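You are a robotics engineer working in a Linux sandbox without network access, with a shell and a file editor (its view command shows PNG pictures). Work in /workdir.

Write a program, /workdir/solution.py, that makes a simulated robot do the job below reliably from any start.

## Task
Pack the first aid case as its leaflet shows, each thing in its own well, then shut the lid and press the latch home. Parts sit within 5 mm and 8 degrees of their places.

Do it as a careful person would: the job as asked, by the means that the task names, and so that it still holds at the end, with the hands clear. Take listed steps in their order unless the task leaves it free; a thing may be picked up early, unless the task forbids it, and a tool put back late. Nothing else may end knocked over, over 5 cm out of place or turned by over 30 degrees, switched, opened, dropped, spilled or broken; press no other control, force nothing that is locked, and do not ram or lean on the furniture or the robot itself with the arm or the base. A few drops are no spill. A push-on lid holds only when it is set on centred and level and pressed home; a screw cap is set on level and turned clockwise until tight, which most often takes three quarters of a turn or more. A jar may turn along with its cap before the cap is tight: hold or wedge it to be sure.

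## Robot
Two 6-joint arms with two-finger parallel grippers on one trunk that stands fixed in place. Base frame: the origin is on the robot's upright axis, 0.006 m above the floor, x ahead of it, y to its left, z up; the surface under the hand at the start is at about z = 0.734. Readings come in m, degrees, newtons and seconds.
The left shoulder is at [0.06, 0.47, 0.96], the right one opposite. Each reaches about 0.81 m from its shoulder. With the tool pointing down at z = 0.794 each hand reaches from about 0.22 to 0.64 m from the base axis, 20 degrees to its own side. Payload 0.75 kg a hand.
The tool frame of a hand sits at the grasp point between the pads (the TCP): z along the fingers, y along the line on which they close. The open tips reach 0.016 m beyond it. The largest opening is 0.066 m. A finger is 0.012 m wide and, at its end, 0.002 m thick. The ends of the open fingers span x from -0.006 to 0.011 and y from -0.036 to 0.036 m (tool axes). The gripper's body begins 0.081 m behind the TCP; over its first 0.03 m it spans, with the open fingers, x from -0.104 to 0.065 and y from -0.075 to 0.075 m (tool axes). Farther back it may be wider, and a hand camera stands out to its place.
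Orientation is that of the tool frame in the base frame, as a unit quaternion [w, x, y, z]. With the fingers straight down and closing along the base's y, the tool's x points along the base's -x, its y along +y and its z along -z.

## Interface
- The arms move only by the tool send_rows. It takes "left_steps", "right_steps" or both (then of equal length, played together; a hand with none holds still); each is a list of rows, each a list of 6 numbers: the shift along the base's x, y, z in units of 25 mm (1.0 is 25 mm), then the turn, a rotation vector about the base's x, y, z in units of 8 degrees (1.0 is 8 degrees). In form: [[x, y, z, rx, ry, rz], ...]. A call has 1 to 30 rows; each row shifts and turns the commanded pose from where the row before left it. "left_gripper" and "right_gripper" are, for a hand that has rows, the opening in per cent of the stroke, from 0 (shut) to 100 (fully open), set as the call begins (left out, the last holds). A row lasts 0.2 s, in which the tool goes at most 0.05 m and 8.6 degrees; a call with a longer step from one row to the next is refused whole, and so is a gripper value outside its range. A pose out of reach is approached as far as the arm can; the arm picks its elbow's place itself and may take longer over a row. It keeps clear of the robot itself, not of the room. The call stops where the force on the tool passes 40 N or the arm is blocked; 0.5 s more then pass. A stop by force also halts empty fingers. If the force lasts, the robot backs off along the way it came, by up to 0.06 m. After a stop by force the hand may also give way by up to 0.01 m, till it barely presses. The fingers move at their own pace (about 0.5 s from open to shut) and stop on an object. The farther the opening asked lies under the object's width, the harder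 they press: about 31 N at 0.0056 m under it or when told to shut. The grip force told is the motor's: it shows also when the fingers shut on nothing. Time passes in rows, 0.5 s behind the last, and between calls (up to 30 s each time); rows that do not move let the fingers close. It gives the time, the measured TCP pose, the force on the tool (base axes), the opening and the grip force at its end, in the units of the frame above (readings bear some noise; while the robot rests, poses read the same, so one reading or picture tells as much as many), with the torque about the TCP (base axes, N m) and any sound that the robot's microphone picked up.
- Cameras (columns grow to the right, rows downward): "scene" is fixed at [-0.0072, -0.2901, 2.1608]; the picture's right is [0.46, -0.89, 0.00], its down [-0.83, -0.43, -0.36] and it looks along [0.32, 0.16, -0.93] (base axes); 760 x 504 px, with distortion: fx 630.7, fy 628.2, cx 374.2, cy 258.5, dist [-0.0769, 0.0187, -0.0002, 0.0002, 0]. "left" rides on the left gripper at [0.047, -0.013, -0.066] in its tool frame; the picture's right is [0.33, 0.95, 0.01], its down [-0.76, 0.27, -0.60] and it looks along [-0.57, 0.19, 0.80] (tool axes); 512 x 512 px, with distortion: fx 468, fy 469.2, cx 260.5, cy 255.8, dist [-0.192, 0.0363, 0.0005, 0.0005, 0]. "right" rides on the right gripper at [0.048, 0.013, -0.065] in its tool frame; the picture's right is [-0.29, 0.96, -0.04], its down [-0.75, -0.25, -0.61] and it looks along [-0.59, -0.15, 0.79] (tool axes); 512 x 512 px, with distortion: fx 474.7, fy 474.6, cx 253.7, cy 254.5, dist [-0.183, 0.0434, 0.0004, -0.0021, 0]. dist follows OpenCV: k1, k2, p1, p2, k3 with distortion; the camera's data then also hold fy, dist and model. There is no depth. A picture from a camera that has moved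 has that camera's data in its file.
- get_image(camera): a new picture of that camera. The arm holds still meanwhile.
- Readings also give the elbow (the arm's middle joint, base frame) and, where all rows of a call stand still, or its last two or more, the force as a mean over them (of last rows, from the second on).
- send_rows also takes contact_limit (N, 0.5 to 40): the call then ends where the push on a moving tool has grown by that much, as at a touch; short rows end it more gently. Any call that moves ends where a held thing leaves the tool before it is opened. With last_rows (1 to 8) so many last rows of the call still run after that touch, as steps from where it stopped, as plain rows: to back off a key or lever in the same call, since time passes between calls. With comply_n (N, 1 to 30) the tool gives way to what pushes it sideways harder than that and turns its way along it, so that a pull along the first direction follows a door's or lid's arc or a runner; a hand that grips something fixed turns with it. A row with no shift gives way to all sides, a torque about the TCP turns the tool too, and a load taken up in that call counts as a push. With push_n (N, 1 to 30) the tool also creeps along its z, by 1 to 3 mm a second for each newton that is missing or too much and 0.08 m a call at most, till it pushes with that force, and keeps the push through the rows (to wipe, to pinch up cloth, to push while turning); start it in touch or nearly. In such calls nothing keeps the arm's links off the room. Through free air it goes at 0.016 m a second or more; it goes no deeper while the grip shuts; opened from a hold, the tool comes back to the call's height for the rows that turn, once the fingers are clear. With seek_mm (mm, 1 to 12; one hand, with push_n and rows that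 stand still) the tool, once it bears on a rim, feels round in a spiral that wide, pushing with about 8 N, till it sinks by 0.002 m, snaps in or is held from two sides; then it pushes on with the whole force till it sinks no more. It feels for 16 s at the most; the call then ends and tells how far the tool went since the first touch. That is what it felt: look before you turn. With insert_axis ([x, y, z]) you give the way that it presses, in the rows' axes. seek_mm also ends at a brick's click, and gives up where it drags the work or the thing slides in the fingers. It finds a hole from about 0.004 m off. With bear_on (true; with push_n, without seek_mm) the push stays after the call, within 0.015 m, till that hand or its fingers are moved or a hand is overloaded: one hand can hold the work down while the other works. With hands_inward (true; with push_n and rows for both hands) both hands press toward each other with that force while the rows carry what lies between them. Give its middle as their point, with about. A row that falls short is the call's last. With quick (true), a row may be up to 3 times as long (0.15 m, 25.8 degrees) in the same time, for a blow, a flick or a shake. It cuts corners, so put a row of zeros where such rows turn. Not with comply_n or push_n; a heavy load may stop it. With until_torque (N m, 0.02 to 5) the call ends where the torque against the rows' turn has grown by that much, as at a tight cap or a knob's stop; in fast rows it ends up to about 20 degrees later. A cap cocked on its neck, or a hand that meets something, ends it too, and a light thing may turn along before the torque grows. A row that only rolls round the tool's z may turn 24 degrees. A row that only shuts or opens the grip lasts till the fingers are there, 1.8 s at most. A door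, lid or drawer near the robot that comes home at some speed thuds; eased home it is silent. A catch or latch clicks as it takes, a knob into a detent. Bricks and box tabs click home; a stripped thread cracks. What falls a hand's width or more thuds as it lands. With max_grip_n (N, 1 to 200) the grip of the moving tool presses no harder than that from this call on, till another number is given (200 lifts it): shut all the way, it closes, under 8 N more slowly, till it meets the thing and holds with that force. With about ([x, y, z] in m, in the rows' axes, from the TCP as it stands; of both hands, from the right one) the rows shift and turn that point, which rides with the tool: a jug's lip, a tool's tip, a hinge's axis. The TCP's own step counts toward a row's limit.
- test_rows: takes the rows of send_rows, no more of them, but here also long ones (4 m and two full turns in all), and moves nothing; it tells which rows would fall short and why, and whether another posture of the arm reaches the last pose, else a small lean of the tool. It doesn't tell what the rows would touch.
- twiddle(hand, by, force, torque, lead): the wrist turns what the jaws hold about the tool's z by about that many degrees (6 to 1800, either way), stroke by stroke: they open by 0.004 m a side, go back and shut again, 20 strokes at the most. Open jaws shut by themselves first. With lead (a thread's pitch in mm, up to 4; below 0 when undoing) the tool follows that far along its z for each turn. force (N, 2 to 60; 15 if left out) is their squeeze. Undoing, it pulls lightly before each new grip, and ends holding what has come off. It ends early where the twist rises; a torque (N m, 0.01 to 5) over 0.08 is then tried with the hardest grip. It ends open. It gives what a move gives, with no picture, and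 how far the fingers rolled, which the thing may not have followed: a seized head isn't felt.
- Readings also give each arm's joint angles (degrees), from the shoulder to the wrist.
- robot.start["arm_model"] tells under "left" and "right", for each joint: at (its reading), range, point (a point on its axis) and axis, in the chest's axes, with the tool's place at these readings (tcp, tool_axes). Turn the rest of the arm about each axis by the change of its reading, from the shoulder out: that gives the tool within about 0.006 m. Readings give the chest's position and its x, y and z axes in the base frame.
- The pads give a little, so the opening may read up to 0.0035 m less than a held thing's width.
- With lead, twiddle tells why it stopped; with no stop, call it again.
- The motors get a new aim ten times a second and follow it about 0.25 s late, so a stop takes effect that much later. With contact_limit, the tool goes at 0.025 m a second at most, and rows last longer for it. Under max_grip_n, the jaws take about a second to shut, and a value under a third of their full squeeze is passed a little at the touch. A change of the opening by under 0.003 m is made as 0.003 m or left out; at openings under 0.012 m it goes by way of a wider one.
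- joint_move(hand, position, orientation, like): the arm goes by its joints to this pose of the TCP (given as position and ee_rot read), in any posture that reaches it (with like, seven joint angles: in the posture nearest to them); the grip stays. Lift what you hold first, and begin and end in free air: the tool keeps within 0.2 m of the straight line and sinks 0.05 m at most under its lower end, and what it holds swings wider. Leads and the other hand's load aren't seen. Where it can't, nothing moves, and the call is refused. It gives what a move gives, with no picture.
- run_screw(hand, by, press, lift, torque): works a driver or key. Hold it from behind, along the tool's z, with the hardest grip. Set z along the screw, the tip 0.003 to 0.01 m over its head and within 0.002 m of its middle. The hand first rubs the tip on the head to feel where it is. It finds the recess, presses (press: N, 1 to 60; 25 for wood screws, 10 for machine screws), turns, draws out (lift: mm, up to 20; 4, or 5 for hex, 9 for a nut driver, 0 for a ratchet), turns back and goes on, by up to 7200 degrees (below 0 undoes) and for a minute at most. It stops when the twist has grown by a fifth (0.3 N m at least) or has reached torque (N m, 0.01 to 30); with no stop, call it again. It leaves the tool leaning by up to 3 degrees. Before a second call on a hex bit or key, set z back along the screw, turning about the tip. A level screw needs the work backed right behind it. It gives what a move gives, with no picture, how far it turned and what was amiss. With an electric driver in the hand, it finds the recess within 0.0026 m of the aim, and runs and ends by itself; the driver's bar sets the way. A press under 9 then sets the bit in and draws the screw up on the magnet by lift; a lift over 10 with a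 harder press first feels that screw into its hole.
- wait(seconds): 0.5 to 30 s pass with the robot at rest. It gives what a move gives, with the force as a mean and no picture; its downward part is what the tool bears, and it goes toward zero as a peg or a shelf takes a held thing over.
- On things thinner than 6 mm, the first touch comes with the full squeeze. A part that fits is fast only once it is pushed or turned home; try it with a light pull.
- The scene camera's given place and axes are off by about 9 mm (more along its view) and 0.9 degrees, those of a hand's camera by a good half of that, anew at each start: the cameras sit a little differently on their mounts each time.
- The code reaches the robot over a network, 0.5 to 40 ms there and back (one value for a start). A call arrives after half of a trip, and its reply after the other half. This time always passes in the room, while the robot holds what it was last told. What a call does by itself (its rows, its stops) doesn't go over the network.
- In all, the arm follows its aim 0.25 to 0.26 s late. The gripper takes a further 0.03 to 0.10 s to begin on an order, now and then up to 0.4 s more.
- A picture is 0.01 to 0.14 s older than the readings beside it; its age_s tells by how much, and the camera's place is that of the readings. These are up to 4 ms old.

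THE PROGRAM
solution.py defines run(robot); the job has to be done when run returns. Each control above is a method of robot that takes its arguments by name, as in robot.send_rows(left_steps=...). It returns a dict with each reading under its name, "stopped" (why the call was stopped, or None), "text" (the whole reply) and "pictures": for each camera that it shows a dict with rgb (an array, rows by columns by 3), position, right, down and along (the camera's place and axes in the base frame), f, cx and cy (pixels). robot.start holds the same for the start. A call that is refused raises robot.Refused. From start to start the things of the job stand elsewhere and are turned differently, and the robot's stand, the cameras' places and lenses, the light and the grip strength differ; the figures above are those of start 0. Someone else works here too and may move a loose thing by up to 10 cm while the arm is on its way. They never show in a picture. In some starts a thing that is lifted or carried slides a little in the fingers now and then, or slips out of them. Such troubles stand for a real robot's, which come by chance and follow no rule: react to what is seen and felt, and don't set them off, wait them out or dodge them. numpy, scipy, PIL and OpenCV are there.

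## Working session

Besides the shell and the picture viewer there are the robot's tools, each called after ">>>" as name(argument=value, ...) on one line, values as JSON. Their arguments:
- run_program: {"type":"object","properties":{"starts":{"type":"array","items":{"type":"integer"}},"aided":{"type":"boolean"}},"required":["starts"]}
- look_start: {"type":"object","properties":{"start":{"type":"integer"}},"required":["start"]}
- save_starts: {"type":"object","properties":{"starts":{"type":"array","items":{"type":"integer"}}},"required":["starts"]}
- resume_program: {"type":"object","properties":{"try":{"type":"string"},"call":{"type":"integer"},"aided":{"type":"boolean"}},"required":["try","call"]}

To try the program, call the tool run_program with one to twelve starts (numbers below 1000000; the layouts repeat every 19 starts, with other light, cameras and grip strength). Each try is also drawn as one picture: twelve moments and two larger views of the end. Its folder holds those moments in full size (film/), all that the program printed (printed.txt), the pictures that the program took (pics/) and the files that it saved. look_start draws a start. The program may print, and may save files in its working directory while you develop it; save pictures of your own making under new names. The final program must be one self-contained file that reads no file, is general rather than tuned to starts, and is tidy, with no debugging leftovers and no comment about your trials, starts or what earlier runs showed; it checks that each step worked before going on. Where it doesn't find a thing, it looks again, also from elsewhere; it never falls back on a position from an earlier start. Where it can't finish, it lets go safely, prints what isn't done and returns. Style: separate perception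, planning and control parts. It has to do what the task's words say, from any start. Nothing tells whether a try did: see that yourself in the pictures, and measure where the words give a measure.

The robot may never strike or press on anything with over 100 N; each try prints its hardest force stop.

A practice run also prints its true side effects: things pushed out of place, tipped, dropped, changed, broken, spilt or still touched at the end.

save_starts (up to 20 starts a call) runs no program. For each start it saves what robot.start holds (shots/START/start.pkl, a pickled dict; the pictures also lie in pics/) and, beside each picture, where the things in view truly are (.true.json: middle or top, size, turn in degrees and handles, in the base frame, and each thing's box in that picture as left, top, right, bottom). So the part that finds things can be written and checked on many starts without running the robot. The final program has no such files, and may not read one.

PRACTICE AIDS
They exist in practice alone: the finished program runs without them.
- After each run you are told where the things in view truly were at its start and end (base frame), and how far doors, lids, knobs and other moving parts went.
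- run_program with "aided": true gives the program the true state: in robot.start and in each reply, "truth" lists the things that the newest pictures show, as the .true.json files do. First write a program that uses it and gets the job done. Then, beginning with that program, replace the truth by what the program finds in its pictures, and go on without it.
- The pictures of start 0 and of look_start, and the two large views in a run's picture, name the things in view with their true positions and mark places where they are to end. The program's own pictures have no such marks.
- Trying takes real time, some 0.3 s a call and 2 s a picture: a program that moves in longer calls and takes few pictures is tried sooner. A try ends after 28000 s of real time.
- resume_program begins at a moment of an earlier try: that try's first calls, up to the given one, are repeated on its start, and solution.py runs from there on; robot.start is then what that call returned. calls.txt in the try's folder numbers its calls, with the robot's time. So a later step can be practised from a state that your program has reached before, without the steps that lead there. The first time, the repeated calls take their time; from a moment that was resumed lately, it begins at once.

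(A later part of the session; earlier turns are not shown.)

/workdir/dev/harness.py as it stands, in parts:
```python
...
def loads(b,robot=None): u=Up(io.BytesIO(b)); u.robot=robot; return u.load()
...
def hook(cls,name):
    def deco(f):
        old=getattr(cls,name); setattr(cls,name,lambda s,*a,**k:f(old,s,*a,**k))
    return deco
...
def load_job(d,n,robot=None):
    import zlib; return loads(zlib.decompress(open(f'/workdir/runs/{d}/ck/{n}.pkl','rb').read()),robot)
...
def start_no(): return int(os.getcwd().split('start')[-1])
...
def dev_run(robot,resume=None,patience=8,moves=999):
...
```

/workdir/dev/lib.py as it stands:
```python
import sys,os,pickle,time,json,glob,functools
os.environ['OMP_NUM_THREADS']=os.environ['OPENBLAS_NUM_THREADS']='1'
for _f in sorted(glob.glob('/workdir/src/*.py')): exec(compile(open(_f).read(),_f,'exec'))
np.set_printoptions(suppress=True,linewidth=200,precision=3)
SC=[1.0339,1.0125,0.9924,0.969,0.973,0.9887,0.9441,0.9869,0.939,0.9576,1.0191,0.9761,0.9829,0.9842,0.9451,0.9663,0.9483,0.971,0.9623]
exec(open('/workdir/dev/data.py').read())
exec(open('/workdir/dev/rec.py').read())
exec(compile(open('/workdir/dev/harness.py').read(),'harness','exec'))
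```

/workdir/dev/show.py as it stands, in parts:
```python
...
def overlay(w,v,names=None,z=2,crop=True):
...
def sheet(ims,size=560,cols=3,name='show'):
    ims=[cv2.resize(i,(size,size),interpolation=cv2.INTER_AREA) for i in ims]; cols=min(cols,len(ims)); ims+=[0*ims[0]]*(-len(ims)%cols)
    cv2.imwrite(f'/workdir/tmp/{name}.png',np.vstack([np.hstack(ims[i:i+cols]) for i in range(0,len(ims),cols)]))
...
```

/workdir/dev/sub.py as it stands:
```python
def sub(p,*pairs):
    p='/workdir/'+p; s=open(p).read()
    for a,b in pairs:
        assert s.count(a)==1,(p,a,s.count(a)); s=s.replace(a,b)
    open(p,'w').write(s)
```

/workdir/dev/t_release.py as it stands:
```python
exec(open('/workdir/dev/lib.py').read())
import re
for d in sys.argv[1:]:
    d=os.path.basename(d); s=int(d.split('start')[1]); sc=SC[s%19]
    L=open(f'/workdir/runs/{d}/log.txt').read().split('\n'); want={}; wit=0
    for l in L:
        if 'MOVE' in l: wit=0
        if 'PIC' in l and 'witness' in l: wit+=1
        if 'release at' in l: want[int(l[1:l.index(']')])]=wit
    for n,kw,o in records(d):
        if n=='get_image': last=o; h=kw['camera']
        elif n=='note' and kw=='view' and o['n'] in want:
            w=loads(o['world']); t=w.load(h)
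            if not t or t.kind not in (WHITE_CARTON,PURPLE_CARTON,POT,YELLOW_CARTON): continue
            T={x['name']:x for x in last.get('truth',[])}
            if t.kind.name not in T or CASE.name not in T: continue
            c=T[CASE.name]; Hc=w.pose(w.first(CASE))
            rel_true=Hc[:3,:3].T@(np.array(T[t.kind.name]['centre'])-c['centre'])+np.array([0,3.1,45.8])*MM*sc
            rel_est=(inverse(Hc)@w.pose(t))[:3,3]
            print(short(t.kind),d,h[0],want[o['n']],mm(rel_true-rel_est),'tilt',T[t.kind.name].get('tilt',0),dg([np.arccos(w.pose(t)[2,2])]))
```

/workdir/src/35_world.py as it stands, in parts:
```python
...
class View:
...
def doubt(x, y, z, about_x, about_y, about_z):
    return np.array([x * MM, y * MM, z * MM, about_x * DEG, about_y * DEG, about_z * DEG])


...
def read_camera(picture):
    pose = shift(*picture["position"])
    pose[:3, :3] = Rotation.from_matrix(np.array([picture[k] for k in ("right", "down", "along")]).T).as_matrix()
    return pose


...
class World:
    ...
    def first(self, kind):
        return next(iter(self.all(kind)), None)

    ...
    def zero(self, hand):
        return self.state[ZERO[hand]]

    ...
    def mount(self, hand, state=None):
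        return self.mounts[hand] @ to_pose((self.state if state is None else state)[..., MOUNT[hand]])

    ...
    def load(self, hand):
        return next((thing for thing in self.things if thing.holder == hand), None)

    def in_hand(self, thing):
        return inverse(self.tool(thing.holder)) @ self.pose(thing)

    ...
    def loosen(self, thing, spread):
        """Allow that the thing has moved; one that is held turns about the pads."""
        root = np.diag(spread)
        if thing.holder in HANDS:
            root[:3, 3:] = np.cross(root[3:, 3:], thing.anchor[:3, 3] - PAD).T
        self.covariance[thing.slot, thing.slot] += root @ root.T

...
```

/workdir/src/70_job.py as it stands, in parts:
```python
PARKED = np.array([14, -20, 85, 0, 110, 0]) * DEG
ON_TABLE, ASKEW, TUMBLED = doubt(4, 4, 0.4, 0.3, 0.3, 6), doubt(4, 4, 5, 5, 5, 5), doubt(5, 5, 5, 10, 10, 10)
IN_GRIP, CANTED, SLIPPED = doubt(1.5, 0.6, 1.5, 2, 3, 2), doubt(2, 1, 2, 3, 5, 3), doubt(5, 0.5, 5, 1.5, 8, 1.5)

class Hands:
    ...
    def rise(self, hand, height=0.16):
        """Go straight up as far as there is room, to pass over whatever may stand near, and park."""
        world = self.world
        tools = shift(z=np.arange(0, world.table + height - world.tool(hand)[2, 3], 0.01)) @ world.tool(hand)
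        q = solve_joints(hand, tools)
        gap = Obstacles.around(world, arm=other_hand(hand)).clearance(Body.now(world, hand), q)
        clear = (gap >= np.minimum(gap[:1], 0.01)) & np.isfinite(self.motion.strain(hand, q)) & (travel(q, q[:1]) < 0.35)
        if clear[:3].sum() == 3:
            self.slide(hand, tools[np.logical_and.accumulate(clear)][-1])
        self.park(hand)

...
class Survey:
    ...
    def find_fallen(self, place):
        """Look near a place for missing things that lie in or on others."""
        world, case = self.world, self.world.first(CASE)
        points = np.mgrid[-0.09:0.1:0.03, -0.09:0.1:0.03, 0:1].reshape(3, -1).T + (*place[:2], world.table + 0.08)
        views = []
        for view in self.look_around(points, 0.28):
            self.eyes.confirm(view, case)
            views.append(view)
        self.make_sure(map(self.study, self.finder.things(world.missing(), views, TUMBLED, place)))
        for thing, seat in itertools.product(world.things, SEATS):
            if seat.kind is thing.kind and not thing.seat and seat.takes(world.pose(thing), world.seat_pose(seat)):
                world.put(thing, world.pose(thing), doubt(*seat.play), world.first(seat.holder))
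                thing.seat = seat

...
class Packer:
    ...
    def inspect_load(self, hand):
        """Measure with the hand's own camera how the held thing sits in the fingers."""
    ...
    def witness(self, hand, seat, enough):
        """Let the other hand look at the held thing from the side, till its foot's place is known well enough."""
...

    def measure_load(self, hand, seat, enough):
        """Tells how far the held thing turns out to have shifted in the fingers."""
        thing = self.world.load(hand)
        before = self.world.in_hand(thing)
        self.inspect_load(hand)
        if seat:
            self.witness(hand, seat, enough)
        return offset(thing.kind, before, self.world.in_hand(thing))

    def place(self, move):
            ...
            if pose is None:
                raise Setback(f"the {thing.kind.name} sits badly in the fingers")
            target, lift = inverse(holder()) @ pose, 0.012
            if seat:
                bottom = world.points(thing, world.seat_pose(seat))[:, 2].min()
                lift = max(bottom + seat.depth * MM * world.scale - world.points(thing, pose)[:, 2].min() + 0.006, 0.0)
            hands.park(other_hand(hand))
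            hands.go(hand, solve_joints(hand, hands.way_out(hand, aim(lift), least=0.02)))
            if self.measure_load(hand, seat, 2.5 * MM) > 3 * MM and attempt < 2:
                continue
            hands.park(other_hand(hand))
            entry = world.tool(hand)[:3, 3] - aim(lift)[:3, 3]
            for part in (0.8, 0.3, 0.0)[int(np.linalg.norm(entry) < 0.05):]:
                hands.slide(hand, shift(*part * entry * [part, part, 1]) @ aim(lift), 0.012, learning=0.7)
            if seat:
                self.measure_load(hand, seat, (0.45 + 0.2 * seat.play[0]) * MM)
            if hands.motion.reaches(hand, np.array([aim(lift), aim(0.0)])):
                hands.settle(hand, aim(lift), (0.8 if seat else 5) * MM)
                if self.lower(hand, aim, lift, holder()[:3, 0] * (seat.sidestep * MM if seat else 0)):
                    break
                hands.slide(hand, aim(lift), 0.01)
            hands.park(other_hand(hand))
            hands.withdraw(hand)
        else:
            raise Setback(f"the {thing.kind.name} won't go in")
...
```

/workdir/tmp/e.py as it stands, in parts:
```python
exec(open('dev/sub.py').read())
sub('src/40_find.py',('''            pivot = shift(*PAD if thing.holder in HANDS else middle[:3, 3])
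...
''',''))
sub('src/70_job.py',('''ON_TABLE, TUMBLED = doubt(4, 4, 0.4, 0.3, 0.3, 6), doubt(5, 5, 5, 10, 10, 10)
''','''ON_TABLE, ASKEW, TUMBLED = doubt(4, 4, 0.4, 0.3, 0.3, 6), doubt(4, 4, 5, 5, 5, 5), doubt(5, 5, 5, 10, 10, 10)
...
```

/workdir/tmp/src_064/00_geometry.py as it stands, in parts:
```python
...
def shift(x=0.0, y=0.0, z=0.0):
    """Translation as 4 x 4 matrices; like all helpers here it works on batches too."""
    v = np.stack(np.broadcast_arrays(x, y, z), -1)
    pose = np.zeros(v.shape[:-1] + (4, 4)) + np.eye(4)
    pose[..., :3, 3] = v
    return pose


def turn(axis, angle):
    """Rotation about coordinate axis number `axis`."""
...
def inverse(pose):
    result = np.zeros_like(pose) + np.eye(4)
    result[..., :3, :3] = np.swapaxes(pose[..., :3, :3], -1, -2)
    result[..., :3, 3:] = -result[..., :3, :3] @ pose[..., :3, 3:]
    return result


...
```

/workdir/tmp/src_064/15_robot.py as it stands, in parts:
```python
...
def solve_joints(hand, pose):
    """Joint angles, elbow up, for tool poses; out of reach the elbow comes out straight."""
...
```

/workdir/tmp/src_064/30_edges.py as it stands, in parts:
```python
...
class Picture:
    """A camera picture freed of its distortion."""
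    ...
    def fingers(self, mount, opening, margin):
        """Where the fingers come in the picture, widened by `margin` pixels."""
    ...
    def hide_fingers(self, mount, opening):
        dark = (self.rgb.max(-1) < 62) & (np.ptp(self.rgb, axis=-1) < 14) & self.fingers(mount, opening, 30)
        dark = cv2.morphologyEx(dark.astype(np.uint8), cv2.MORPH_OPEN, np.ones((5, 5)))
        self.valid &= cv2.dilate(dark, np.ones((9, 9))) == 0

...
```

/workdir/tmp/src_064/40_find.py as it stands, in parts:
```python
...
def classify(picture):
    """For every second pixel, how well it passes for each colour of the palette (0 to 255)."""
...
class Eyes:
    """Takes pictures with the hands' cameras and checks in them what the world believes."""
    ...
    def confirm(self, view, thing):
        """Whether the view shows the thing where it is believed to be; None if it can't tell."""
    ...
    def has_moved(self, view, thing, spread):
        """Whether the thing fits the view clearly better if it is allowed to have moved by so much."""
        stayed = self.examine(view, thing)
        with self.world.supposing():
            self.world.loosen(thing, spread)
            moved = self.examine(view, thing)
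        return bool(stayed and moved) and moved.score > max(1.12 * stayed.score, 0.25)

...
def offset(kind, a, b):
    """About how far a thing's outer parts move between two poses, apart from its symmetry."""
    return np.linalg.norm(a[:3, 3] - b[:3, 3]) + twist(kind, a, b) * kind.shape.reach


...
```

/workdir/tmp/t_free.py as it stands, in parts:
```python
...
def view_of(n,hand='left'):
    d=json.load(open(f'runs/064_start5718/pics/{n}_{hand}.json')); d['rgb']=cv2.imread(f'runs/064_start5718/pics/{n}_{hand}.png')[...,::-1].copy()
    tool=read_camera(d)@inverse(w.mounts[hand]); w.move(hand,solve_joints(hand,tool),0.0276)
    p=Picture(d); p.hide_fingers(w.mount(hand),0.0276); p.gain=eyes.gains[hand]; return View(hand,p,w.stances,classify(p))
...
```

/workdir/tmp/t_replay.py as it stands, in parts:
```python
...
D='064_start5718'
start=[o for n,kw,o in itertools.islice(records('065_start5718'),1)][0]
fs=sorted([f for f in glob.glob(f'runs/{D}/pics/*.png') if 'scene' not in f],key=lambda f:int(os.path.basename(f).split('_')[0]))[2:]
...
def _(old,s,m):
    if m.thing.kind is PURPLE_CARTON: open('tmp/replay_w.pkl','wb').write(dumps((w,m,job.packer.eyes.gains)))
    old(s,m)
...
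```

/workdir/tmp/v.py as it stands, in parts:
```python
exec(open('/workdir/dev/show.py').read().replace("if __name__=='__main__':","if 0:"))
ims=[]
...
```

```bash
cd /workdir && cat > tmp/t_roll.py <<'E'
__name__='x'; exec(open('/workdir/dev/show.py').read())
w,move,gains=loads(open('tmp/replay_w.pkl','rb').read()); eyes=Eyes(None,w); t=move.thing
w2=load_job('065_start5718',589).world
for x in (w,w2): print(dg(x.zero('left')),'|',mm(x.state[MOUNT['left']][:3]),dg(x.state[MOUNT['left']][3:]),x.scale, mm(np.sqrt(np.diag(x.covariance))[MOUNT['left']][:3]))
def view_of(n,o,hand='left'):
    d=json.load(open(f'runs/064_start5718/pics/{n}_{hand}.json')); d['rgb']=cv2.imread(f'runs/064_start5718/pics/{n}_{hand}.png')[...,::-1].copy()
    tool=read_camera(d)@inverse(w.mounts[hand]); w.move(hand,solve_joints(hand,tool),o)
    p=Picture(d); p.hide_fingers(w.mount(hand),o); p.gain=gains[hand]; return View(hand,p,w.stances,classify(p))
ims=[]
w.loosen(t,doubt(2,2,0,0,0,2))
for n,o in ((140,.066),(144,.052)):
    v=view_of(n,o); ims.append(overlay(w,v,['purpl'],3)); eyes.confirm(v,t)
w.put(t,w.tool('left')@inverse(move.held),IN_GRIP,'left'); print(st6(w.in_hand(t)))
for n in (149,153,156,160):
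    v=view_of(n,.0276); ims.append(overlay(w,v,['purpl'],3)); b=w.in_hand(t); eyes.confirm(v,t); print(st6(shift(*-PAD)@w.in_hand(t)@inverse(b)@shift(*PAD)),mm(w.state[MOUNT['left']][:3]))
sheet(ims,620)
E
python3 tmp/t_roll.py; python3 dev/t_release.py runs/065_* runs/061_* | sort | grep -v pot
```

```text
1.8 -0.4 0.0 -4.1 1.1 4.3 | -0.5 5.4 -10.1 -0.1 0.1 0.2 0.9549311201616193 0.8 0.6 1.0
1.8 -0.6 0.2 -4.0 1.1 4.5 | -0.9 4.4 -11.6 -0.3 0.3 0.2 0.9569798977004416 0.4 0.1 0.2
(15.8 -0.0 23.8 | -124.7 124.7 -5.4)
(-0.8 0.3 -0.9 | 0.4 -4.1 1.4) -0.8 5.4 -10.4
(0.0 -0.0 -0.1 | 0.1 0.4 -0.2) -0.8 5.4 -10.3
(0.0 -0.0 -0.0 | 0.0 0.0 0.0) -0.8 5.4 -10.3
(0.0 -0.0 -0.0 | 0.1 0.0 0.0) -0.8 5.4 -10.3
purpl 061_start3804 r 0 0.4 1.2 1.5 tilt 9 7.9
purpl 061_start3805 r 0 1.1 0.7 0.3 tilt 8 8.1
purpl 061_start3808 r 0 -0.7 1.3 1.6 tilt 8 8.3
purpl 061_start3809 l 0 0.5 1.1 1.7 tilt 5 4.1
purpl 061_start3812 r 0 -0.5 -0.4 1.4 tilt 8 7.9
purpl 061_start3815 r 0 -1.6 0.5 2.3 tilt 3 4.0
purpl 061_start3816 r 0 0.3 -0.1 0.9 tilt 7 8.0
purpl 065_start5700 l 0 0.0 1.2 1.4 tilt 8 8.1
purpl 065_start5701 l 0 -0.9 1.6 2.4 tilt 9 8.2
purpl 065_start5702 r 0 0.2 1.1 2.6 tilt 8 8.2
purpl 065_start5703 r 0 0.2 0.5 1.9 tilt 3 4.2
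purpl 065_start5706 r 0 0.8 1.7 0.9 tilt 8 7.6
purpl 065_start5707 l 0 -0.8 -0.2 2.9 tilt 5 3.8
purpl 065_start5718 l 0 -0.9 1.4 2.0 tilt 9 8.0
white 061_start3804 r 0 0.3 1.0 2.3 tilt 12 11.8
white 061_start3805 r 4 13.0 -5.0 74.5 tilt 4 0.1
white 061_start3808 r 1 -2.3 1.6 2.2 tilt 12 12.1
white 061_start3809 r 0 0.5 1.2 1.1 tilt 12 12.1
white 061_start3812 r 1 -1.1 -0.4 2.1 tilt 12 11.9
white 061_start3815 r 1 1.1 -0.1 1.6 tilt 12 11.9
white 061_start3816 r 0 1.3 1.0 3.5 tilt 14 12.1
white 065_start5700 l 0 0.3 1.5 1.8 tilt 12 12.1
white 065_start5701 r 0 0.4 3.0 2.2 tilt 12 12.0
white 065_start5702 r 0 0.1 1.8 1.3 tilt 12 12.2
white 065_start5703 r 1 -2.0 -3.6 3.4 tilt 13 12.1
white 065_start5706 r 1 0.1 1.5 0.3 tilt 12 12.4
white 065_start5707 r 0 1.4 -1.9 0.5 tilt 12 12.0
white 065_start5718 r 1 -0.7 0.7 0.9 tilt 12 12.2
```

View /workdir/tmp/show.png

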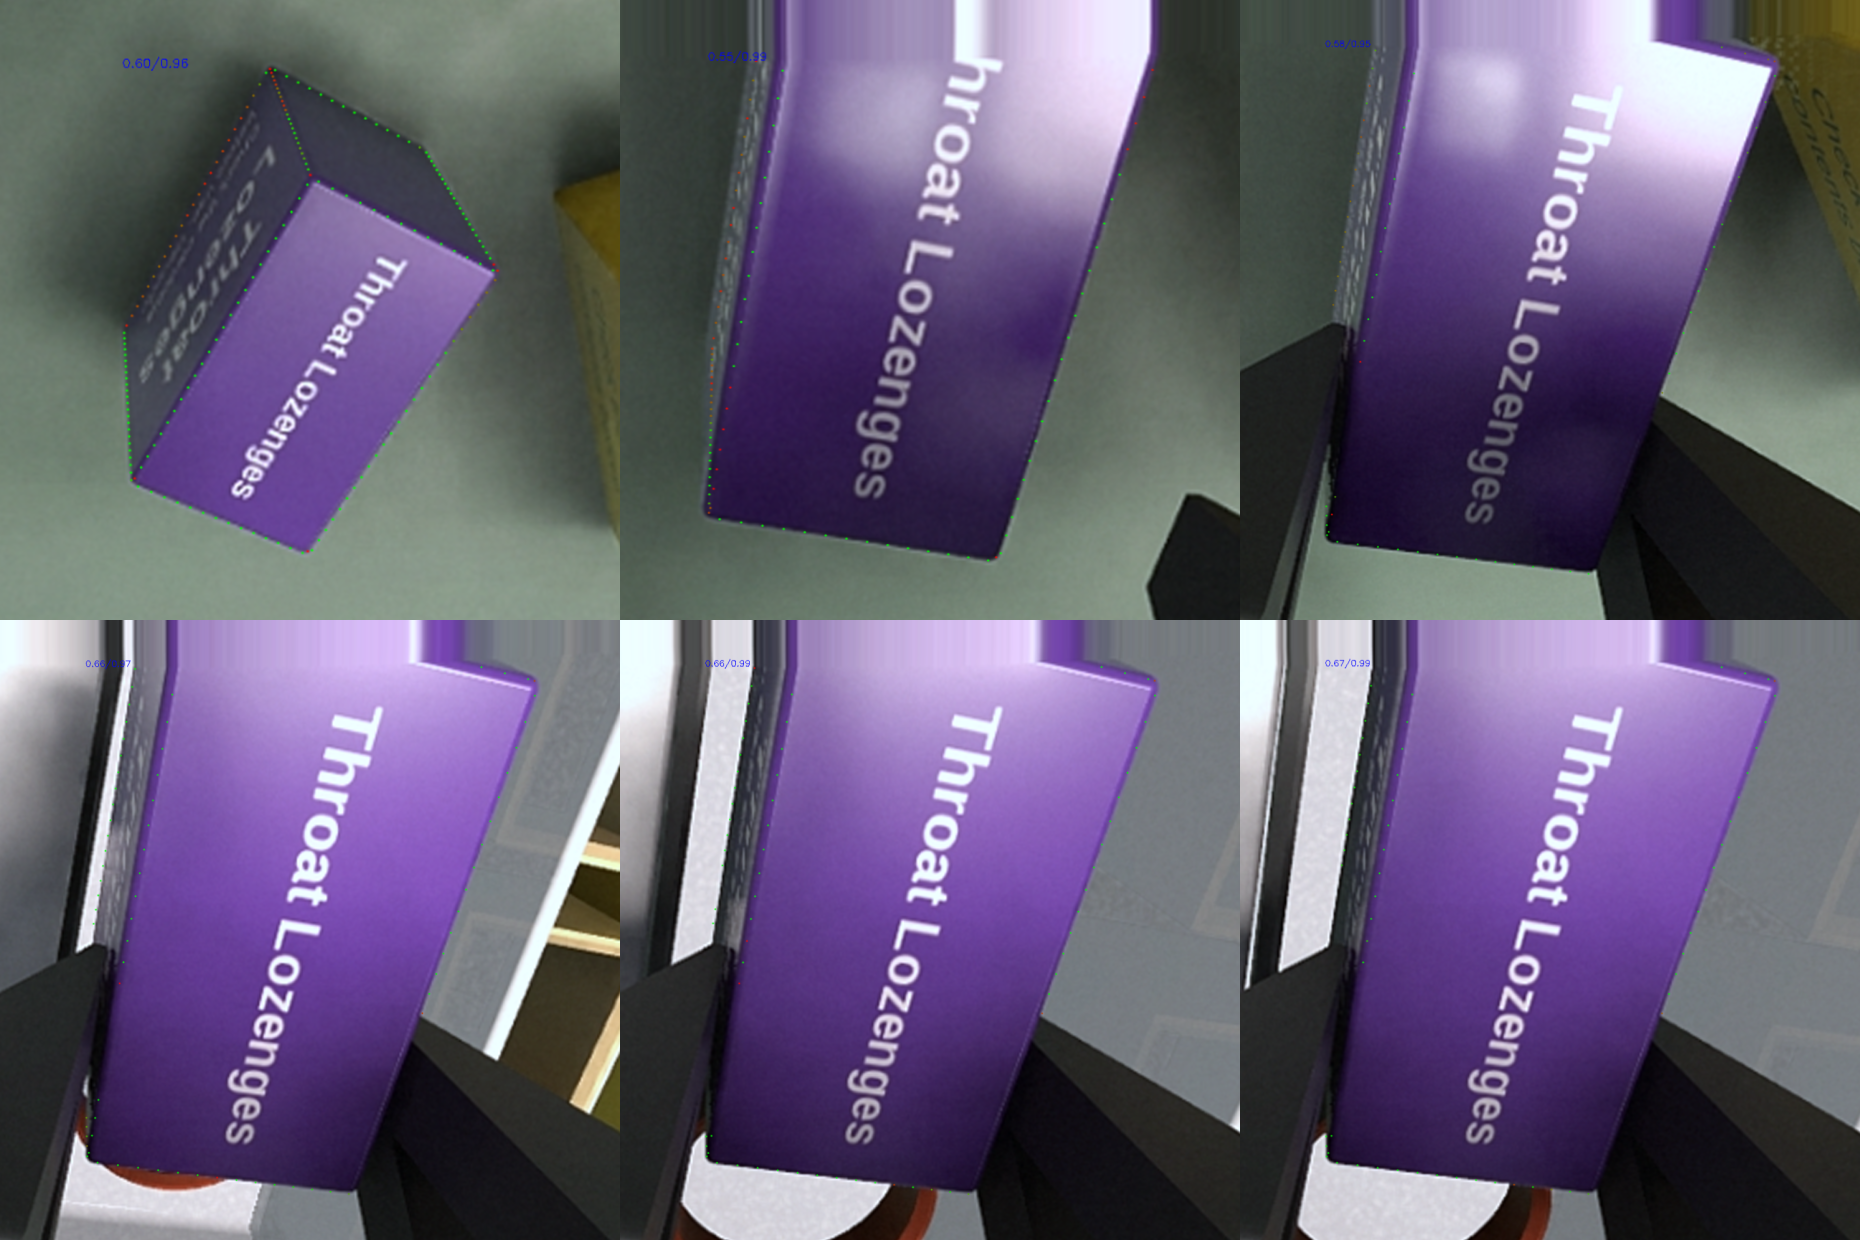

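```bash
cd /workdir && for d in runs/065_* runs/061_*; do awk '/MOVE/{if(n&&k)printf "%s %.1f %.1f first %.1f\n",n,sx,sz,f; n=$3; sx=sz=k=0} /load shift/{gsub(/[()]/,""); sx+=$8; sz+=$10; if(!k)f=$8; k++}' $d/log.txt; done | sort | awk '{a[$1]=a[$1] " " $2 "/" $3} END{for(k in a) print k, a[k]}'
```

```text
yello  -0.1/0.0 -0.2/-0.5 -0.3/-0.2 -0.3/-0.2 -0.3/0.0 -0.8/-0.2 -1.0/-0.0 -1.5/2.4 -1.6/-1.2 -1.6/-1.6 -1.9/0.7 -6.3/0.9 0.3/0.4 0.4/0.5 0.4/0.6 0.5/0.3 0.5/0.5 0.6/0.2 0.8/0.9 1.1/-0.9 1.3/0.4 2.3/1.2
purpl  -0.3/-0.6 -0.5/-0.2 -0.7/-0.1 -0.9/-1.6 -1.0/-0.4 -1.7/-0.5 -1.9/-1.8 0.0/0.3 0.1/-0.2 0.4/0.5 0.4/0.7 0.5/-0.5 0.7/0.4 1.1/0.9 1.2/0.8
white  -0.1/0.0 -0.1/0.0 -0.2/-0.2 -0.3/-0.1 -0.5/-0.3 -0.5/0.7 -0.6/-0.1 -0.6/-0.3 -0.7/0.2 0.0/-0.3 0.0/0.0 0.0/0.4 0.2/-0.1 0.2/-0.3 0.2/-0.4 0.4/0.2 0.6/0.5 5.4/0.7
anti  -0.0/-0.0 -0.0/0.3 -0.1/-0.1 -0.1/0.0 -0.3/-0.1 -0.3/-0.2 -0.4/-0.1 -0.4/-0.2 -0.5/-0.1 -0.5/-0.2 -0.8/-0.3 -0.9/-0.5 0.0/0.0 0.0/0.1 0.3/0.1 0.4/0.1 0.4/0.2 0.5/0.1 0.8/0.5
short  -0.5/-5.0 -1.0/1.5 -1.3/-0.4 -1.6/-1.6 -1.6/2.1 -3.3/0.5 -6.6/2.8 -7.1/6.6 0.2/1.0 0.4/-1.7 0.7/-1.2 1.0/-0.4 2.7/-4.7 3.7/-2.4
pot  -0.1/0.1 -0.2/-0.1 -0.2/-0.1 -0.5/-0.1 -0.5/-0.4 -0.6/-0.2 -0.6/-0.3 -0.7/-0.4 0.0/-0.1 0.0/-0.1 0.1/0.0 0.2/0.1 0.2/0.1 0.2/0.1 0.3/0.3 0.4/0.0 0.5/0.2
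long  -0.1/-0.2 -0.1/3.5 -0.4/1.3 -0.5/-0.6 -0.5/3.9 -0.6/-5.6 -0.8/0.4 -1.2/-2.2 -1.2/3.5 -1.5/1.0 -1.6/-2.8 -1.6/1.5 -2.1/-4.5 -2.5/3.6 -2.6/-1.7 -2.8/-5.3 -3.3/0.5 -3.7/1.1 -3.9/1.5 -6.1/-3.8 0.1/1.7 0.2/-1.2 0.2/0.3 0.2/0.9 0.3/-0.0 0.3/0.6 0.3/1.0 0.4/-1.8 0.4/-2.3 0.4/-4.1 0.4/-5.2 0.4/1.3 0.4/2.0 0.4/2.1 0.6/-1.2 0.6/0.4 0.6/0.5 0.6/1.5 0.7/0.4 0.9/-1.3 0.9/-2.5 0.9/0.9 1.0/4.5 1.1/2.1 1.3/3.3 1.4/1.4 1.6/2.0 1.6/2.9 1.6/3.9 2.0/-1.8 2.1/3.3 2.6/-2.9 3.1/2.3 3.8/5.5 4.0/3.5
reel  -0.1/-0.2 -0.1/0.0 -0.1/0.1 -0.2/-0.0 -0.2/0.1 -0.3/-0.2 -0.4/-0.1 -0.8/-0.6 0.1/0.0 0.1/0.0 0.1/0.0 0.1/0.1 0.2/0.1 0.3/0.1 0.3/0.3 0.4/0.1 0.4/0.2 0.5/0.3 1.1/0.7
sali  -0.1/-0.1 -0.1/0.0 -0.1/0.0 -0.1/0.1 -0.3/-0.1 -0.3/-0.1 -0.3/-0.4 -0.5/-1.1 -1.3/-0.8 0.0/0.0 0.0/0.0 0.0/0.0 0.1/0.0 0.1/0.0 0.2/0.1 0.2/0.4 0.3/0.2 0.3/0.4 0.4/0.7
tray  -0.0/0.2 -0.1/-0.1 -0.2/-0.3 -0.2/0.2 -0.4/-0.5 -0.6/-0.5 -0.8/0.9 -2.1/-0.5 -5.9/-0.3 0.2/-0.0 0.3/-0.3 0.3/-0.5 0.3/0.1 0.4/-0.1 0.4/0.4 0.5/0.3 2.9/1.1 4.6/1.2
```

```bash
cd /workdir && python3 - <<'E'
exec(open('dev/sub.py').read())
sub('src/70_job.py',
("""ON_TABLE, ASKEW, TUMBLED = doubt(4, 4, 0.4, 0.3, 0.3, 6), doubt(4, 4, 5, 5, 5, 5), doubt(5, 5, 5, 10, 10, 10)
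""","""ON_TABLE, NUDGED = doubt(4, 4, 0.4, 0.3, 0.3, 6), doubt(6, 6, 0.5, 0.2, 0.2, 2)
ASKEW, TUMBLED = doubt(4, 4, 5, 5, 5, 5), doubt(5, 5, 5, 10, 10, 10)
"""),
("""        world = self.world
        others = [other for other in world.things if other is not thing and (other.holder is None or other.kind is TRAY)]
""","""        world, case = self.world, self.world.first(CASE)
        world.loosen(case, self.eyes.has_moved(view, case, NUDGED) * NUDGED)
        others = [other for other in world.things if other is not thing and (other.holder is None or other.kind is TRAY)]
"""),
('''    def measure_load(self, hand, seat, enough):
        """Tells how far the held thing turns out to have shifted in the fingers."""
        thing = self.world.load(hand)
        before = self.world.in_hand(thing)
        self.inspect_load(hand)
        if seat:
            self.witness(hand, seat, enough)
        return offset(thing.kind, before, self.world.in_hand(thing))
''','''    def measure_load(self, hand, seat):
        """Tells how far the held thing turns out to have shifted in the fingers."""
        thing = self.world.load(hand)
        before = self.world.in_hand(thing)
        self.inspect_load(hand)
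        if seat and thing.kind.prints:  # the holding hand sees a carton's sides too flatly to be sure how it leans
            self.world.loosen(thing, doubt(0, 0.5, 0, 2.5, 0, 2))
            self.witness(hand, seat, 0.0)
        elif seat:
            self.witness(hand, seat, 2.5 * MM)
        return offset(thing.kind, before, self.world.in_hand(thing))
'''),
("if self.measure_load(hand, seat, 2.5 * MM) > 3 * MM","if self.measure_load(hand, seat) > 3 * MM"),
("""                self.measure_load(hand, seat, (0.45 + 0.2 * seat.play[0]) * MM)
""","""                self.inspect_load(hand)
                self.witness(hand, seat, (0.45 + 0.2 * seat.play[0]) * MM)
"""))
E
grep -n measure_load src/*.py; for s in 5700 5702 5703 5706 5707 5718; do grep -m3 "MOVE \(white\|purpl\)" runs/065_start$s/log.txt | cut -c1-30 | tr '\n' ' '; echo $s; done; cat dev/stubs.sh
```

```text
src/70_job.py:407:    def measure_load(self, hand, seat):
src/70_job.py:441:            if self.measure_load(hand, seat) > 3 * MM and attempt < 2:
[211] MOVE white r spot c13 gr [233] MOVE white l seat c7 gri [261] MOVE purpl l seat c5 gri 5700
[269] MOVE white r seat c6 gri [303] MOVE purpl r seat c5 gri 5702
[92] MOVE white r seat c7 grip [125] MOVE purpl r seat c6 gri 5703
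[186] MOVE white r seat c7 gri [214] MOVE purpl r seat c5 gri [233] MOVE purpl r seat c5 gri 5706
[87] MOVE white r seat c7 grip [122] MOVE purpl l seat c6 gri 5707
[102] MOVE white r seat c7 gri [135] MOVE purpl l seat c5 gri 5718
#!/bin/bash
# stubs.sh DIR:CALL ...
L=""; for a in "$@"; do L="$L('${a%:*}',${a#*:}),"; done
cat > /workdir/solution.py <<E
exec(open('/workdir/dev/lib.py').read())
def run(robot): dev_run(robot,[$L],${PAT:-12},${MOVES:-999})
E
```

```bash
cd /workdir && cat > solution.py <<'E'
exec(open('/workdir/dev/lib.py').read())
def run(robot):
    done=[]
    @hook(Packer,'witness')
    def _(old,s,h,seat,enough):
        t=s.world.load(h)
        if enough==0 and t not in done:
            done.append(t); w=s.world; P=shift(*PAD)@turn(0,4.5*DEG*(-1)**(start_no()+len(done)))@shift(*-PAD)@w.in_hand(t); t.anchor=P; w.state[t.slot]=0
        return old(s,h,seat,enough)
    dev_run(robot,[('065_start5700',233),('065_start5702',269),('065_start5703',92),('065_start5706',186),('065_start5707',87),('065_start5718',102)],12,4)
E
```

```text
(no output)
```

>>> resume_program(try="065_start5718", call=102, aided=true)

```text
start 5718: the program ran to its end; ended at 625 s after 115 calls; force stops 0; side effects: none; picture: runs/074_start5718/film.png
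truly, at the start (base frame, m): first aid case middle [0.466, -0.052, 0.778], turned -89.0 degrees; white dressing carton middle [0.612, -0.419, 0.749], turned -4.0 degrees; purple lozenge carton middle [0.556, 0.37, 0.756], turned 92.0 degrees; yellow plaster carton middle [0.571, 0.299, 0.769], turned -43.0 degrees; small saline bottle middle [0.603, 0.1, 0.789], turned 48.0 degrees; small antiseptic bottle middle [0.606, 0.17, 0.789], turned 26.0 degrees; red balm pot middle [0.395, -0.308, 0.754], turned -22.0 degrees; long crepe bandage middle [0.479, 0.178, 0.746]; long crepe bandage middle [0.294, 0.239, 0.746]; long crepe bandage middle [0.353, 0.166, 0.746]; lift out tray middle [0.474, -0.49, 0.745], turned 120.0 degrees; short crepe bandage middle [0.601, -0.231, 0.744]; plaster tape reel middle [0.28, 0.311, 0.745], turned 113.0 degrees; plaster tape reel middle [0.604, -0.167, 0.745], turned 110.0 degrees; green latch middle [0.616, -0.049, 0.99], turned to 70.0 degrees (shut 0.0, open 80.0); case lid middle [0.602, -0.049, 0.895], turned to 110.0 degrees (shut 0.0, open 110.0)
truly, at the end (base frame, m): first aid case middle [0.426, -0.055, 0.778], turned -76.0 degrees; white dressing carton middle [0.403, 0.032, 0.754], turned -76.0 degrees; purple lozenge carton middle [0.445, -0.013, 0.761], turned 103.0 degrees; yellow plaster carton middle [0.294, 0.105, 0.769], turned 29.0 degrees; small saline bottle middle [0.603, 0.1, 0.789], turned 48.0 degrees; small antiseptic bottle middle [0.606, 0.17, 0.789], turned 26.0 degrees; red balm pot middle [0.382, -0.03, 0.759], turned -134.0 degrees; long crepe bandage middle [0.479, 0.178, 0.746]; long crepe bandage middle [0.294, 0.239, 0.746]; long crepe bandage middle [0.353, 0.166, 0.746]; lift out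 tray middle [0.474, -0.49, 0.745], turned 120.0 degrees; short crepe bandage middle [0.601, -0.231, 0.744]; plaster tape reel middle [0.28, 0.311, 0.745], turned 113.0 degrees; plaster tape reel middle [0.604, -0.167, 0.745], turned 110.0 degrees; case lid middle [0.558, -0.022, 0.895], turned to 110.0 degrees (shut 0.0, open 110.0); green case handle middle [0.564, -0.022, 0.867], turned to 0.0 degrees (shut 0.0, open 90.0)
truly, parts that move: green latch turns from 0 (shut) to 80 (open) degrees: 70 at the start, 70 to 70 on the way, 70 at the end; case lid turns from 0 (shut) to 110 (open) degrees: 110 at the start, 110 to 110 on the way, 110 at the end; green case handle turns from 0 (shut) to 90 (open) degrees: 0 at the start, 0 to 0 on the way, 0 at the end
StopIteration() 217 53
```

>>> resume_program(try="065_start5703", call=92, aided=true)

```text
start 5703: the program ran to its end; ended at 678 s after 147 calls; force stops 0; side effects: none; picture: runs/075_start5703/film.png
truly, at the start (base frame, m): first aid case middle [0.487, -0.025, 0.782], turned 161.0 degrees; white dressing carton middle [0.309, -0.461, 0.753], turned -35.0 degrees; purple lozenge carton middle [0.557, -0.29, 0.759], turned 95.0 degrees; yellow plaster carton middle [0.559, 0.448, 0.773], turned -39.0 degrees; small saline bottle middle [0.338, 0.207, 0.792], turned -55.0 degrees; small antiseptic bottle middle [0.678, 0.261, 0.792], turned 3.0 degrees; red balm pot middle [0.577, 0.332, 0.757], turned -176.0 degrees; long crepe bandage middle [0.292, 0.388, 0.749]; long crepe bandage middle [0.433, 0.481, 0.749]; long crepe bandage middle [0.531, 0.197, 0.749]; lift out tray middle [0.355, -0.264, 0.749], turned -179.0 degrees; short crepe bandage middle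 [0.367, 0.347, 0.747]; plaster tape reel middle [0.426, -0.465, 0.748], turned -86.0 degrees; plaster tape reel middle [0.486, -0.412, 0.748], turned 111.0 degrees; green latch middle [0.438, -0.167, 0.995], turned to 70.0 degrees (shut 0.0, open 80.0); case lid middle [0.443, -0.154, 0.899], turned to 110.0 degrees (shut 0.0, open 110.0)
truly, at the end (base frame, m): first aid case middle [0.375, -0.039, 0.782], turned -173.0 degrees; white dressing carton middle [0.463, -0.024, 0.758], turned 6.0 degrees; purple lozenge carton middle [0.413, -0.063, 0.765], turned -174.0 degrees; yellow plaster carton middle [0.321, -0.043, 0.778], turned -173.0 degrees; small saline bottle middle [0.338, 0.207, 0.792], turned -55.0 degrees; small antiseptic bottle middle [0.678, 0.261, 0.792], turned 3.0 degrees; red balm pot middle [0.404, 0.001, 0.762], turned 162.0 degrees; long crepe bandage middle [0.292, 0.388, 0.749]; long crepe bandage middle [0.433, 0.481, 0.749]; long crepe bandage middle [0.531, 0.197, 0.749]; lift out tray middle [0.355, -0.264, 0.749], turned -179.0 degrees; short crepe bandage middle [0.367, 0.347, 0.747]; plaster tape reel middle [0.426, -0.465, 0.748], turned -86.0 degrees; plaster tape reel middle [0.486, -0.412, 0.748], turned 111.0 degrees; case lid middle [0.392, -0.175, 0.899], turned to 110.0 degrees (shut 0.0, open 110.0); green case handle middle [0.392, -0.18, 0.871], turned to 0.0 degrees (shut 0.0, open 90.0)
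truly, parts that move: green latch turns from 0 (shut) to 80 (open) degrees: 70 at the start, 70 to 70 on the way, 70 at the end; case lid turns from 0 (shut) to 110 (open) degrees: 110 at the start, 110 to 110 on the way, 110 at the end; green case handle turns from 0 (shut) to 90 (open) degrees: 0 at the start, 0 to 0 on the way, 0 at the end
StopIteration() 239 71
```

>>> resume_program(try="065_start5707", call=87, aided=true)

```text
start 5707: the program ran to its end; ended at 631 s after 144 calls; force stops 0; side effects: none; picture: runs/076_start5707/film.png
truly, at the start (base frame, m): first aid case middle [0.5, 0.062, 0.796], turned 165.0 degrees; white dressing carton middle [0.499, -0.309, 0.767], turned -7.0 degrees; purple lozenge carton middle [0.55, 0.352, 0.774], turned 4.0 degrees; yellow plaster carton middle [0.432, -0.421, 0.787], turned 34.0 degrees; small saline bottle middle [0.436, 0.468, 0.807], turned 17.0 degrees; small antiseptic bottle middle [0.442, 0.342, 0.807], turned -56.0 degrees; red balm pot middle [0.385, 0.334, 0.771], turned -2.0 degrees; long crepe bandage middle [0.313, 0.228, 0.763]; long crepe bandage middle [0.295, 0.355, 0.763]; long crepe bandage middle [0.614, 0.446, 0.763]; lift out tray middle [0.373, -0.251, 0.763], turned -81.0 degrees; short crepe bandage middle [0.248, 0.448, 0.761]; plaster tape reel middle [0.327, -0.397, 0.762], turned -120.0 degrees; plaster tape reel middle [0.593, -0.161, 0.762], turned -97.0 degrees; green latch middle [0.46, -0.087, 1.014], turned to 70.0 degrees (shut 0.0, open 80.0); case lid middle [0.464, -0.073, 0.916], turned to 110.0 degrees (shut 0.0, open 110.0)
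truly, at the end (base frame, m): first aid case middle [0.384, -0.039, 0.796], turned -170.0 degrees; white dressing carton middle [0.473, -0.02, 0.772], turned 9.0 degrees; purple lozenge carton middle [0.425, -0.062, 0.779], turned 10.0 degrees; yellow plaster carton middle [0.328, -0.045, 0.793], turned -170.0 degrees; small saline bottle middle [0.436, 0.468, 0.807], turned 17.0 degrees; small antiseptic bottle middle [0.442, 0.342, 0.807], turned -56.0 degrees; red balm pot middle [0.412, 0.004, 0.777], turned -24.0 degrees; long crepe bandage middle [0.313, 0.228, 0.763]; long crepe bandage middle [0.295, 0.355, 0.763]; long crepe bandage middle [0.614, 0.446, 0.763]; lift out tray middle [0.373, -0.251, 0.763], turned -81.0 degrees; short crepe bandage middle [0.248, 0.448, 0.761]; plaster tape reel middle [0.327, -0.397, 0.762], turned -120.0 degrees; plaster tape reel middle [0.593, -0.161, 0.762], turned -97.0 degrees; case lid middle [0.407, -0.176, 0.916], turned to 110.0 degrees (shut 0.0, open 110.0); green latch middle [0.409, -0.19, 1.014], turned to 70.0 degrees (shut 0.0, open 80.0)
truly, parts that move: green latch turns from 0 (shut) to 80 (open) degrees: 70 at the start, 70 to 70 on the way, 70 at the end; case lid turns from 0 (shut) to 110 (open) degrees: 110 at the start, 110 to 110 on the way, 110 at the end; green case handle turns from 0 (shut) to 90 (open) degrees: 0 at the start, 0 to 0 on the way, 0 at the end
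StopIteration() 231 72
```

```bash
cd /workdir && python3 dev/t_release.py runs/07[456]_*; for d in runs/07[456]_*; do grep "witness shift\|load shift\|DONE" $d/log.txt | grep -v "shift 0.0 0.0 0.0 | 0.0 0.0 0.0" | cut -c1-110; done
```

```text
white 074_start5718 r 1 -0.5 1.9 2.1 tilt 12 12.0
purpl 074_start5718 l 2 -0.2 1.0 1.4 tilt 7 7.3
pot 074_start5718 r 0 -0.6 1.1 -0.0 tilt 8 8.0
white 075_start5703 r 2 1.4 -0.3 1.0 tilt 12 12.2
purpl 075_start5703 r 3 -0.0 0.5 1.6 tilt 3 3.7
pot 075_start5703 l 0 -0.4 0.0 0.9 tilt 4 3.7
white 076_start5707 r 4 1.0 -1.2 3.0 tilt 12 12.1
purpl 076_start5707 l 1 -1.1 -1.0 2.4 tilt 5 4.2
pot 076_start5707 l 0 0.9 -0.9 1.0 tilt 4 4.0
[113]  load shift (-0.6 -0.1 0.4 | -0.1 0.0 -0.3)
[116]  load shift (-0.9 -0.0 1.0 | 0.2 0.4 0.0)
[118]  witness shift 1.9 1.7 0.4 | 0.1 -0.4 -0.2
[122]  load shift (-0.8 -0.9 0.3 | 0.4 0.2 -0.2)
[125]  load shift (-0.1 -0.1 0.1 | 0.2 0.3 0.0)
[131] DONE white r seat c7 [-0.7 0.8 -1.6 / 2.8] TRUE white -1.6,1.6,-1.3/0.0 ''
[143]  load shift (-0.4 0.4 -0.2 | 1.3 -1.7 -0.6)
[146]  load shift (0.8 -0.3 -0.8 | -0.5 0.4 -0.5)
[148]  witness shift -1.2 0.8 0.3 | 1.3 0.3 0.9
[151]  load shift (-0.3 0.6 0.0 | -0.5 -0.9 0.6)
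[153]  witness shift -1.3 1.7 0.2 | 0.5 -0.2 0.4
[157]  load shift (-0.1 0.5 -0.3 | -0.6 0.9 0.3)
[160]  load shift (0.0 0.1 -0.1 | -0.1 0.2 0.1)
[166] DONE purpl l seat c5 [-0.7 -0.0 -2.1 / 1.0] TRUE purpl -0.9,0.1,-1.0/1.0 ''
[178]  load shift (-0.3 0.3 -0.5 | -0.3 0.4 0.0)
[180]  load shift (-0.1 -0.2 0.4 | 0.0 -0.2 -0.1)
[184]  load shift (0.0 -0.1 -0.1 | 0.1 0.1 0.0)
[188]  load shift (-0.0 -0.0 0.0 | 0.0 -0.0 0.0)
[194] DONE pot r seat c4 [0.5 -0.4 0.0 / 0.6] TRUE pot 0.3,-0.5,-0.5/0.0 ''
[205]  load shift (0.2 -0.3 0.1 | 0.1 -0.9 -0.0)
[207]  load shift (-0.1 0.1 0.1 | -0.0 0.0 0.0)
[211]  load shift (-0.0 -0.1 0.0 | -0.1 -0.0 0.2)
[217] DONE yello l spot c5 ''
[104]  load shift (-0.5 -0.2 0.6 | -0.3 -0.9 -0.5)
[107]  load shift (-0.0 0.2 -0.5 | 0.3 0.6 0.3)
[109]  witness shift 1.5 4.1 -1.8 | 0.3 -0.4 0.4
[114]  load shift (-0.4 -0.2 0.0 | 0.1 0.2 0.5)
[117]  witness shift -1.3 -1.1 1.2 | -0.1 0.3 -0.1
[122]  load shift (-0.5 -0.1 0.2 | 0.1 0.2 0.1)
[130] DONE white r seat c7 [-0.5 -0.7 0.4 / 1.4] TRUE white -0.2,-1.3,-1.5/1.0 ''
[142]  load shift (0.3 0.3 0.3 | 0.8 0.9 0.0)
[145]  load shift (0.3 0.1 2.5 | -0.4 4.3 0.1)
[147]  witness shift 0.3 4.1 -2.5 | -0.7 -0.6 0.1
[150]  load shift (-3.9 0.1 -1.9 | 0.4 0.7 0.1)
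[152]  witness shift -0.2 0.8 0.4 | -0.0 -0.2 0.3
[155]  load shift (-0.6 0.1 0.3 | 0.1 -0.0 0.2)
[157]  witness shift -0.4 0.6 0.9 | -0.0 -0.3 1.1
[161]  load shift (-0.6 0.3 0.5 | 0.3 0.2 1.0)
[167]  load shift (-0.1 0.0 0.1 | -0.1 -0.0 0.1)
[173] DONE purpl r seat c6 [0.3 -0.4 -1.1 / 1.2] TRUE purpl 0.7,-0.2,-1.2/1.0 ''
[185]  load shift (0.6 -0.1 -0.1 | 0.3 0.4 0.1)
[187]  load shift (-1.0 -0.1 2.0 | -1.0 1.2 -0.3)
[189]  load shift (-0.2 -0.0 0.4 | 0.2 -0.5 0.1)
[192]  load shift (0.0 -0.1 0.1 | 0.2 -0.1 0.1)
[199]  load shift (0.0 -0.0 0.0 | 0.2 -0.1 0.1)
[205] DONE pot l seat c5 [0.9 -0.2 0.0 / 0.1] TRUE pot 1.8,0.3,-1.7/0.0 ''
[215]  load shift (-0.2 -0.4 -0.1 | 0.3 -1.1 0.4)
[218]  load shift (-2.1 0.3 7.9 | 0.2 6.3 0.3)
[220]  witness shift 0.6 -0.4 -0.5 | 1.2 -0.7 0.3
[223]  load shift (1.3 -0.2 -0.7 | 0.1 0.5 -0.0)
[225]  witness shift -0.4 -0.1 0.3 | 0.1 -0.3 -0.4
[229]  load shift (0.1 0.3 0.5 | 0.3 -1.2 -0.0)
[232]  load shift (-0.1 -0.0 -1.0 | 0.3 0.4 -0.2)
[239] DONE yello l seat c1 [-0.8 0.0 -0.9 / 0.3] TRUE yello -1.4,0.3,-1.6/0.0 ''
[99]  load shift (-1.9 -0.4 -0.2 | -0.3 0.4 -0.2)
[102]  load shift (-1.8 -0.3 1.9 | 0.3 6.5 0.1)
[104]  witness shift 3.7 7.1 -1.5 | 0.1 -0.4 0.3
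[108]  load shift (-3.2 -0.9 0.3 | -0.1 2.1 0.2)
[110]  witness shift 1.2 0.5 -0.0 | -0.0 -0.5 0.0
[114]  load shift (0.7 0.1 1.3 | -0.6 0.9 -0.2)
[116]  witness shift -1.3 5.6 -0.0 | 1.3 0.1 -0.7
[121]  load shift (-6.6 1.3 0.0 | 0.4 -0.2 -0.1)
[124]  witness shift -0.9 2.6 0.2 | -0.2 0.1 0.1
[127]  load shift (-1.8 0.4 0.1 | -0.1 -0.1 0.2)
[135] DONE white r seat c7 [-1.0 -0.9 -2.0 / 0.9] TRUE white -0.3,-0.3,-0.9/1.0 ''
[147]  load shift (-0.2 0.5 -1.0 | 0.9 -2.2 0.2)
[149]  load shift (0.0 0.1 -0.2 | 0.0 0.5 0.1)
[151]  witness shift 0.0 0.1 -0.2 | 0.9 -0.5 -0.8
[155]  load shift (-0.3 0.1 0.9 | 0.7 -0.3 -0.6)
[160]  load shift (-0.1 0.1 0.2 | 0.1 -0.1 -0.1)
[166] DONE purpl l seat c6 [-1.0 1.3 -2.0 / 1.5] TRUE purpl -0.3,0.6,-0.7/0.0 ''
[177]  load shift (0.0 0.2 0.1 | 0.5 -0.7 0.2)
[180]  load shift (0.0 -0.2 0.3 | -0.4 0.8 -0.1)
[184]  load shift (0.0 -0.1 0.1 | -0.1 -0.1 -0.0)
[191]  load shift (0.0 -0.0 0.0 | -0.1 0.3 -0.0)
[197] DONE pot l seat c5 [1.0 -0.2 0.7 / 2.2] TRUE pot 1.1,-0.4,-0.2/0.0 ''
[208]  load shift (-0.7 -0.9 0.7 | 2.8 -2.6 0.2)
[211]  load shift (0.2 -0.0 0.1 | 0.0 0.4 -0.0)
[213]  witness shift 2.0 -0.0 -0.2 | 0.8 -2.4 0.3
[216]  load shift (0.0 -0.2 0.0 | -0.7 0.5 0.3)
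[218]  witness shift 0.2 0.1 0.3 | 0.0 1.0 0.4
[222]  load shift (-0.2 -0.6 0.2 | -0.9 0.0 0.4)
[224]  load shift (-0.0 -0.1 0.1 | -0.1 -0.3 -0.0)
[231] DONE yello r seat c1 [-0.7 -0.4 -0.3 / 0.6] TRUE yello -0.4,-0.9,-0.4/0.0 ''
```

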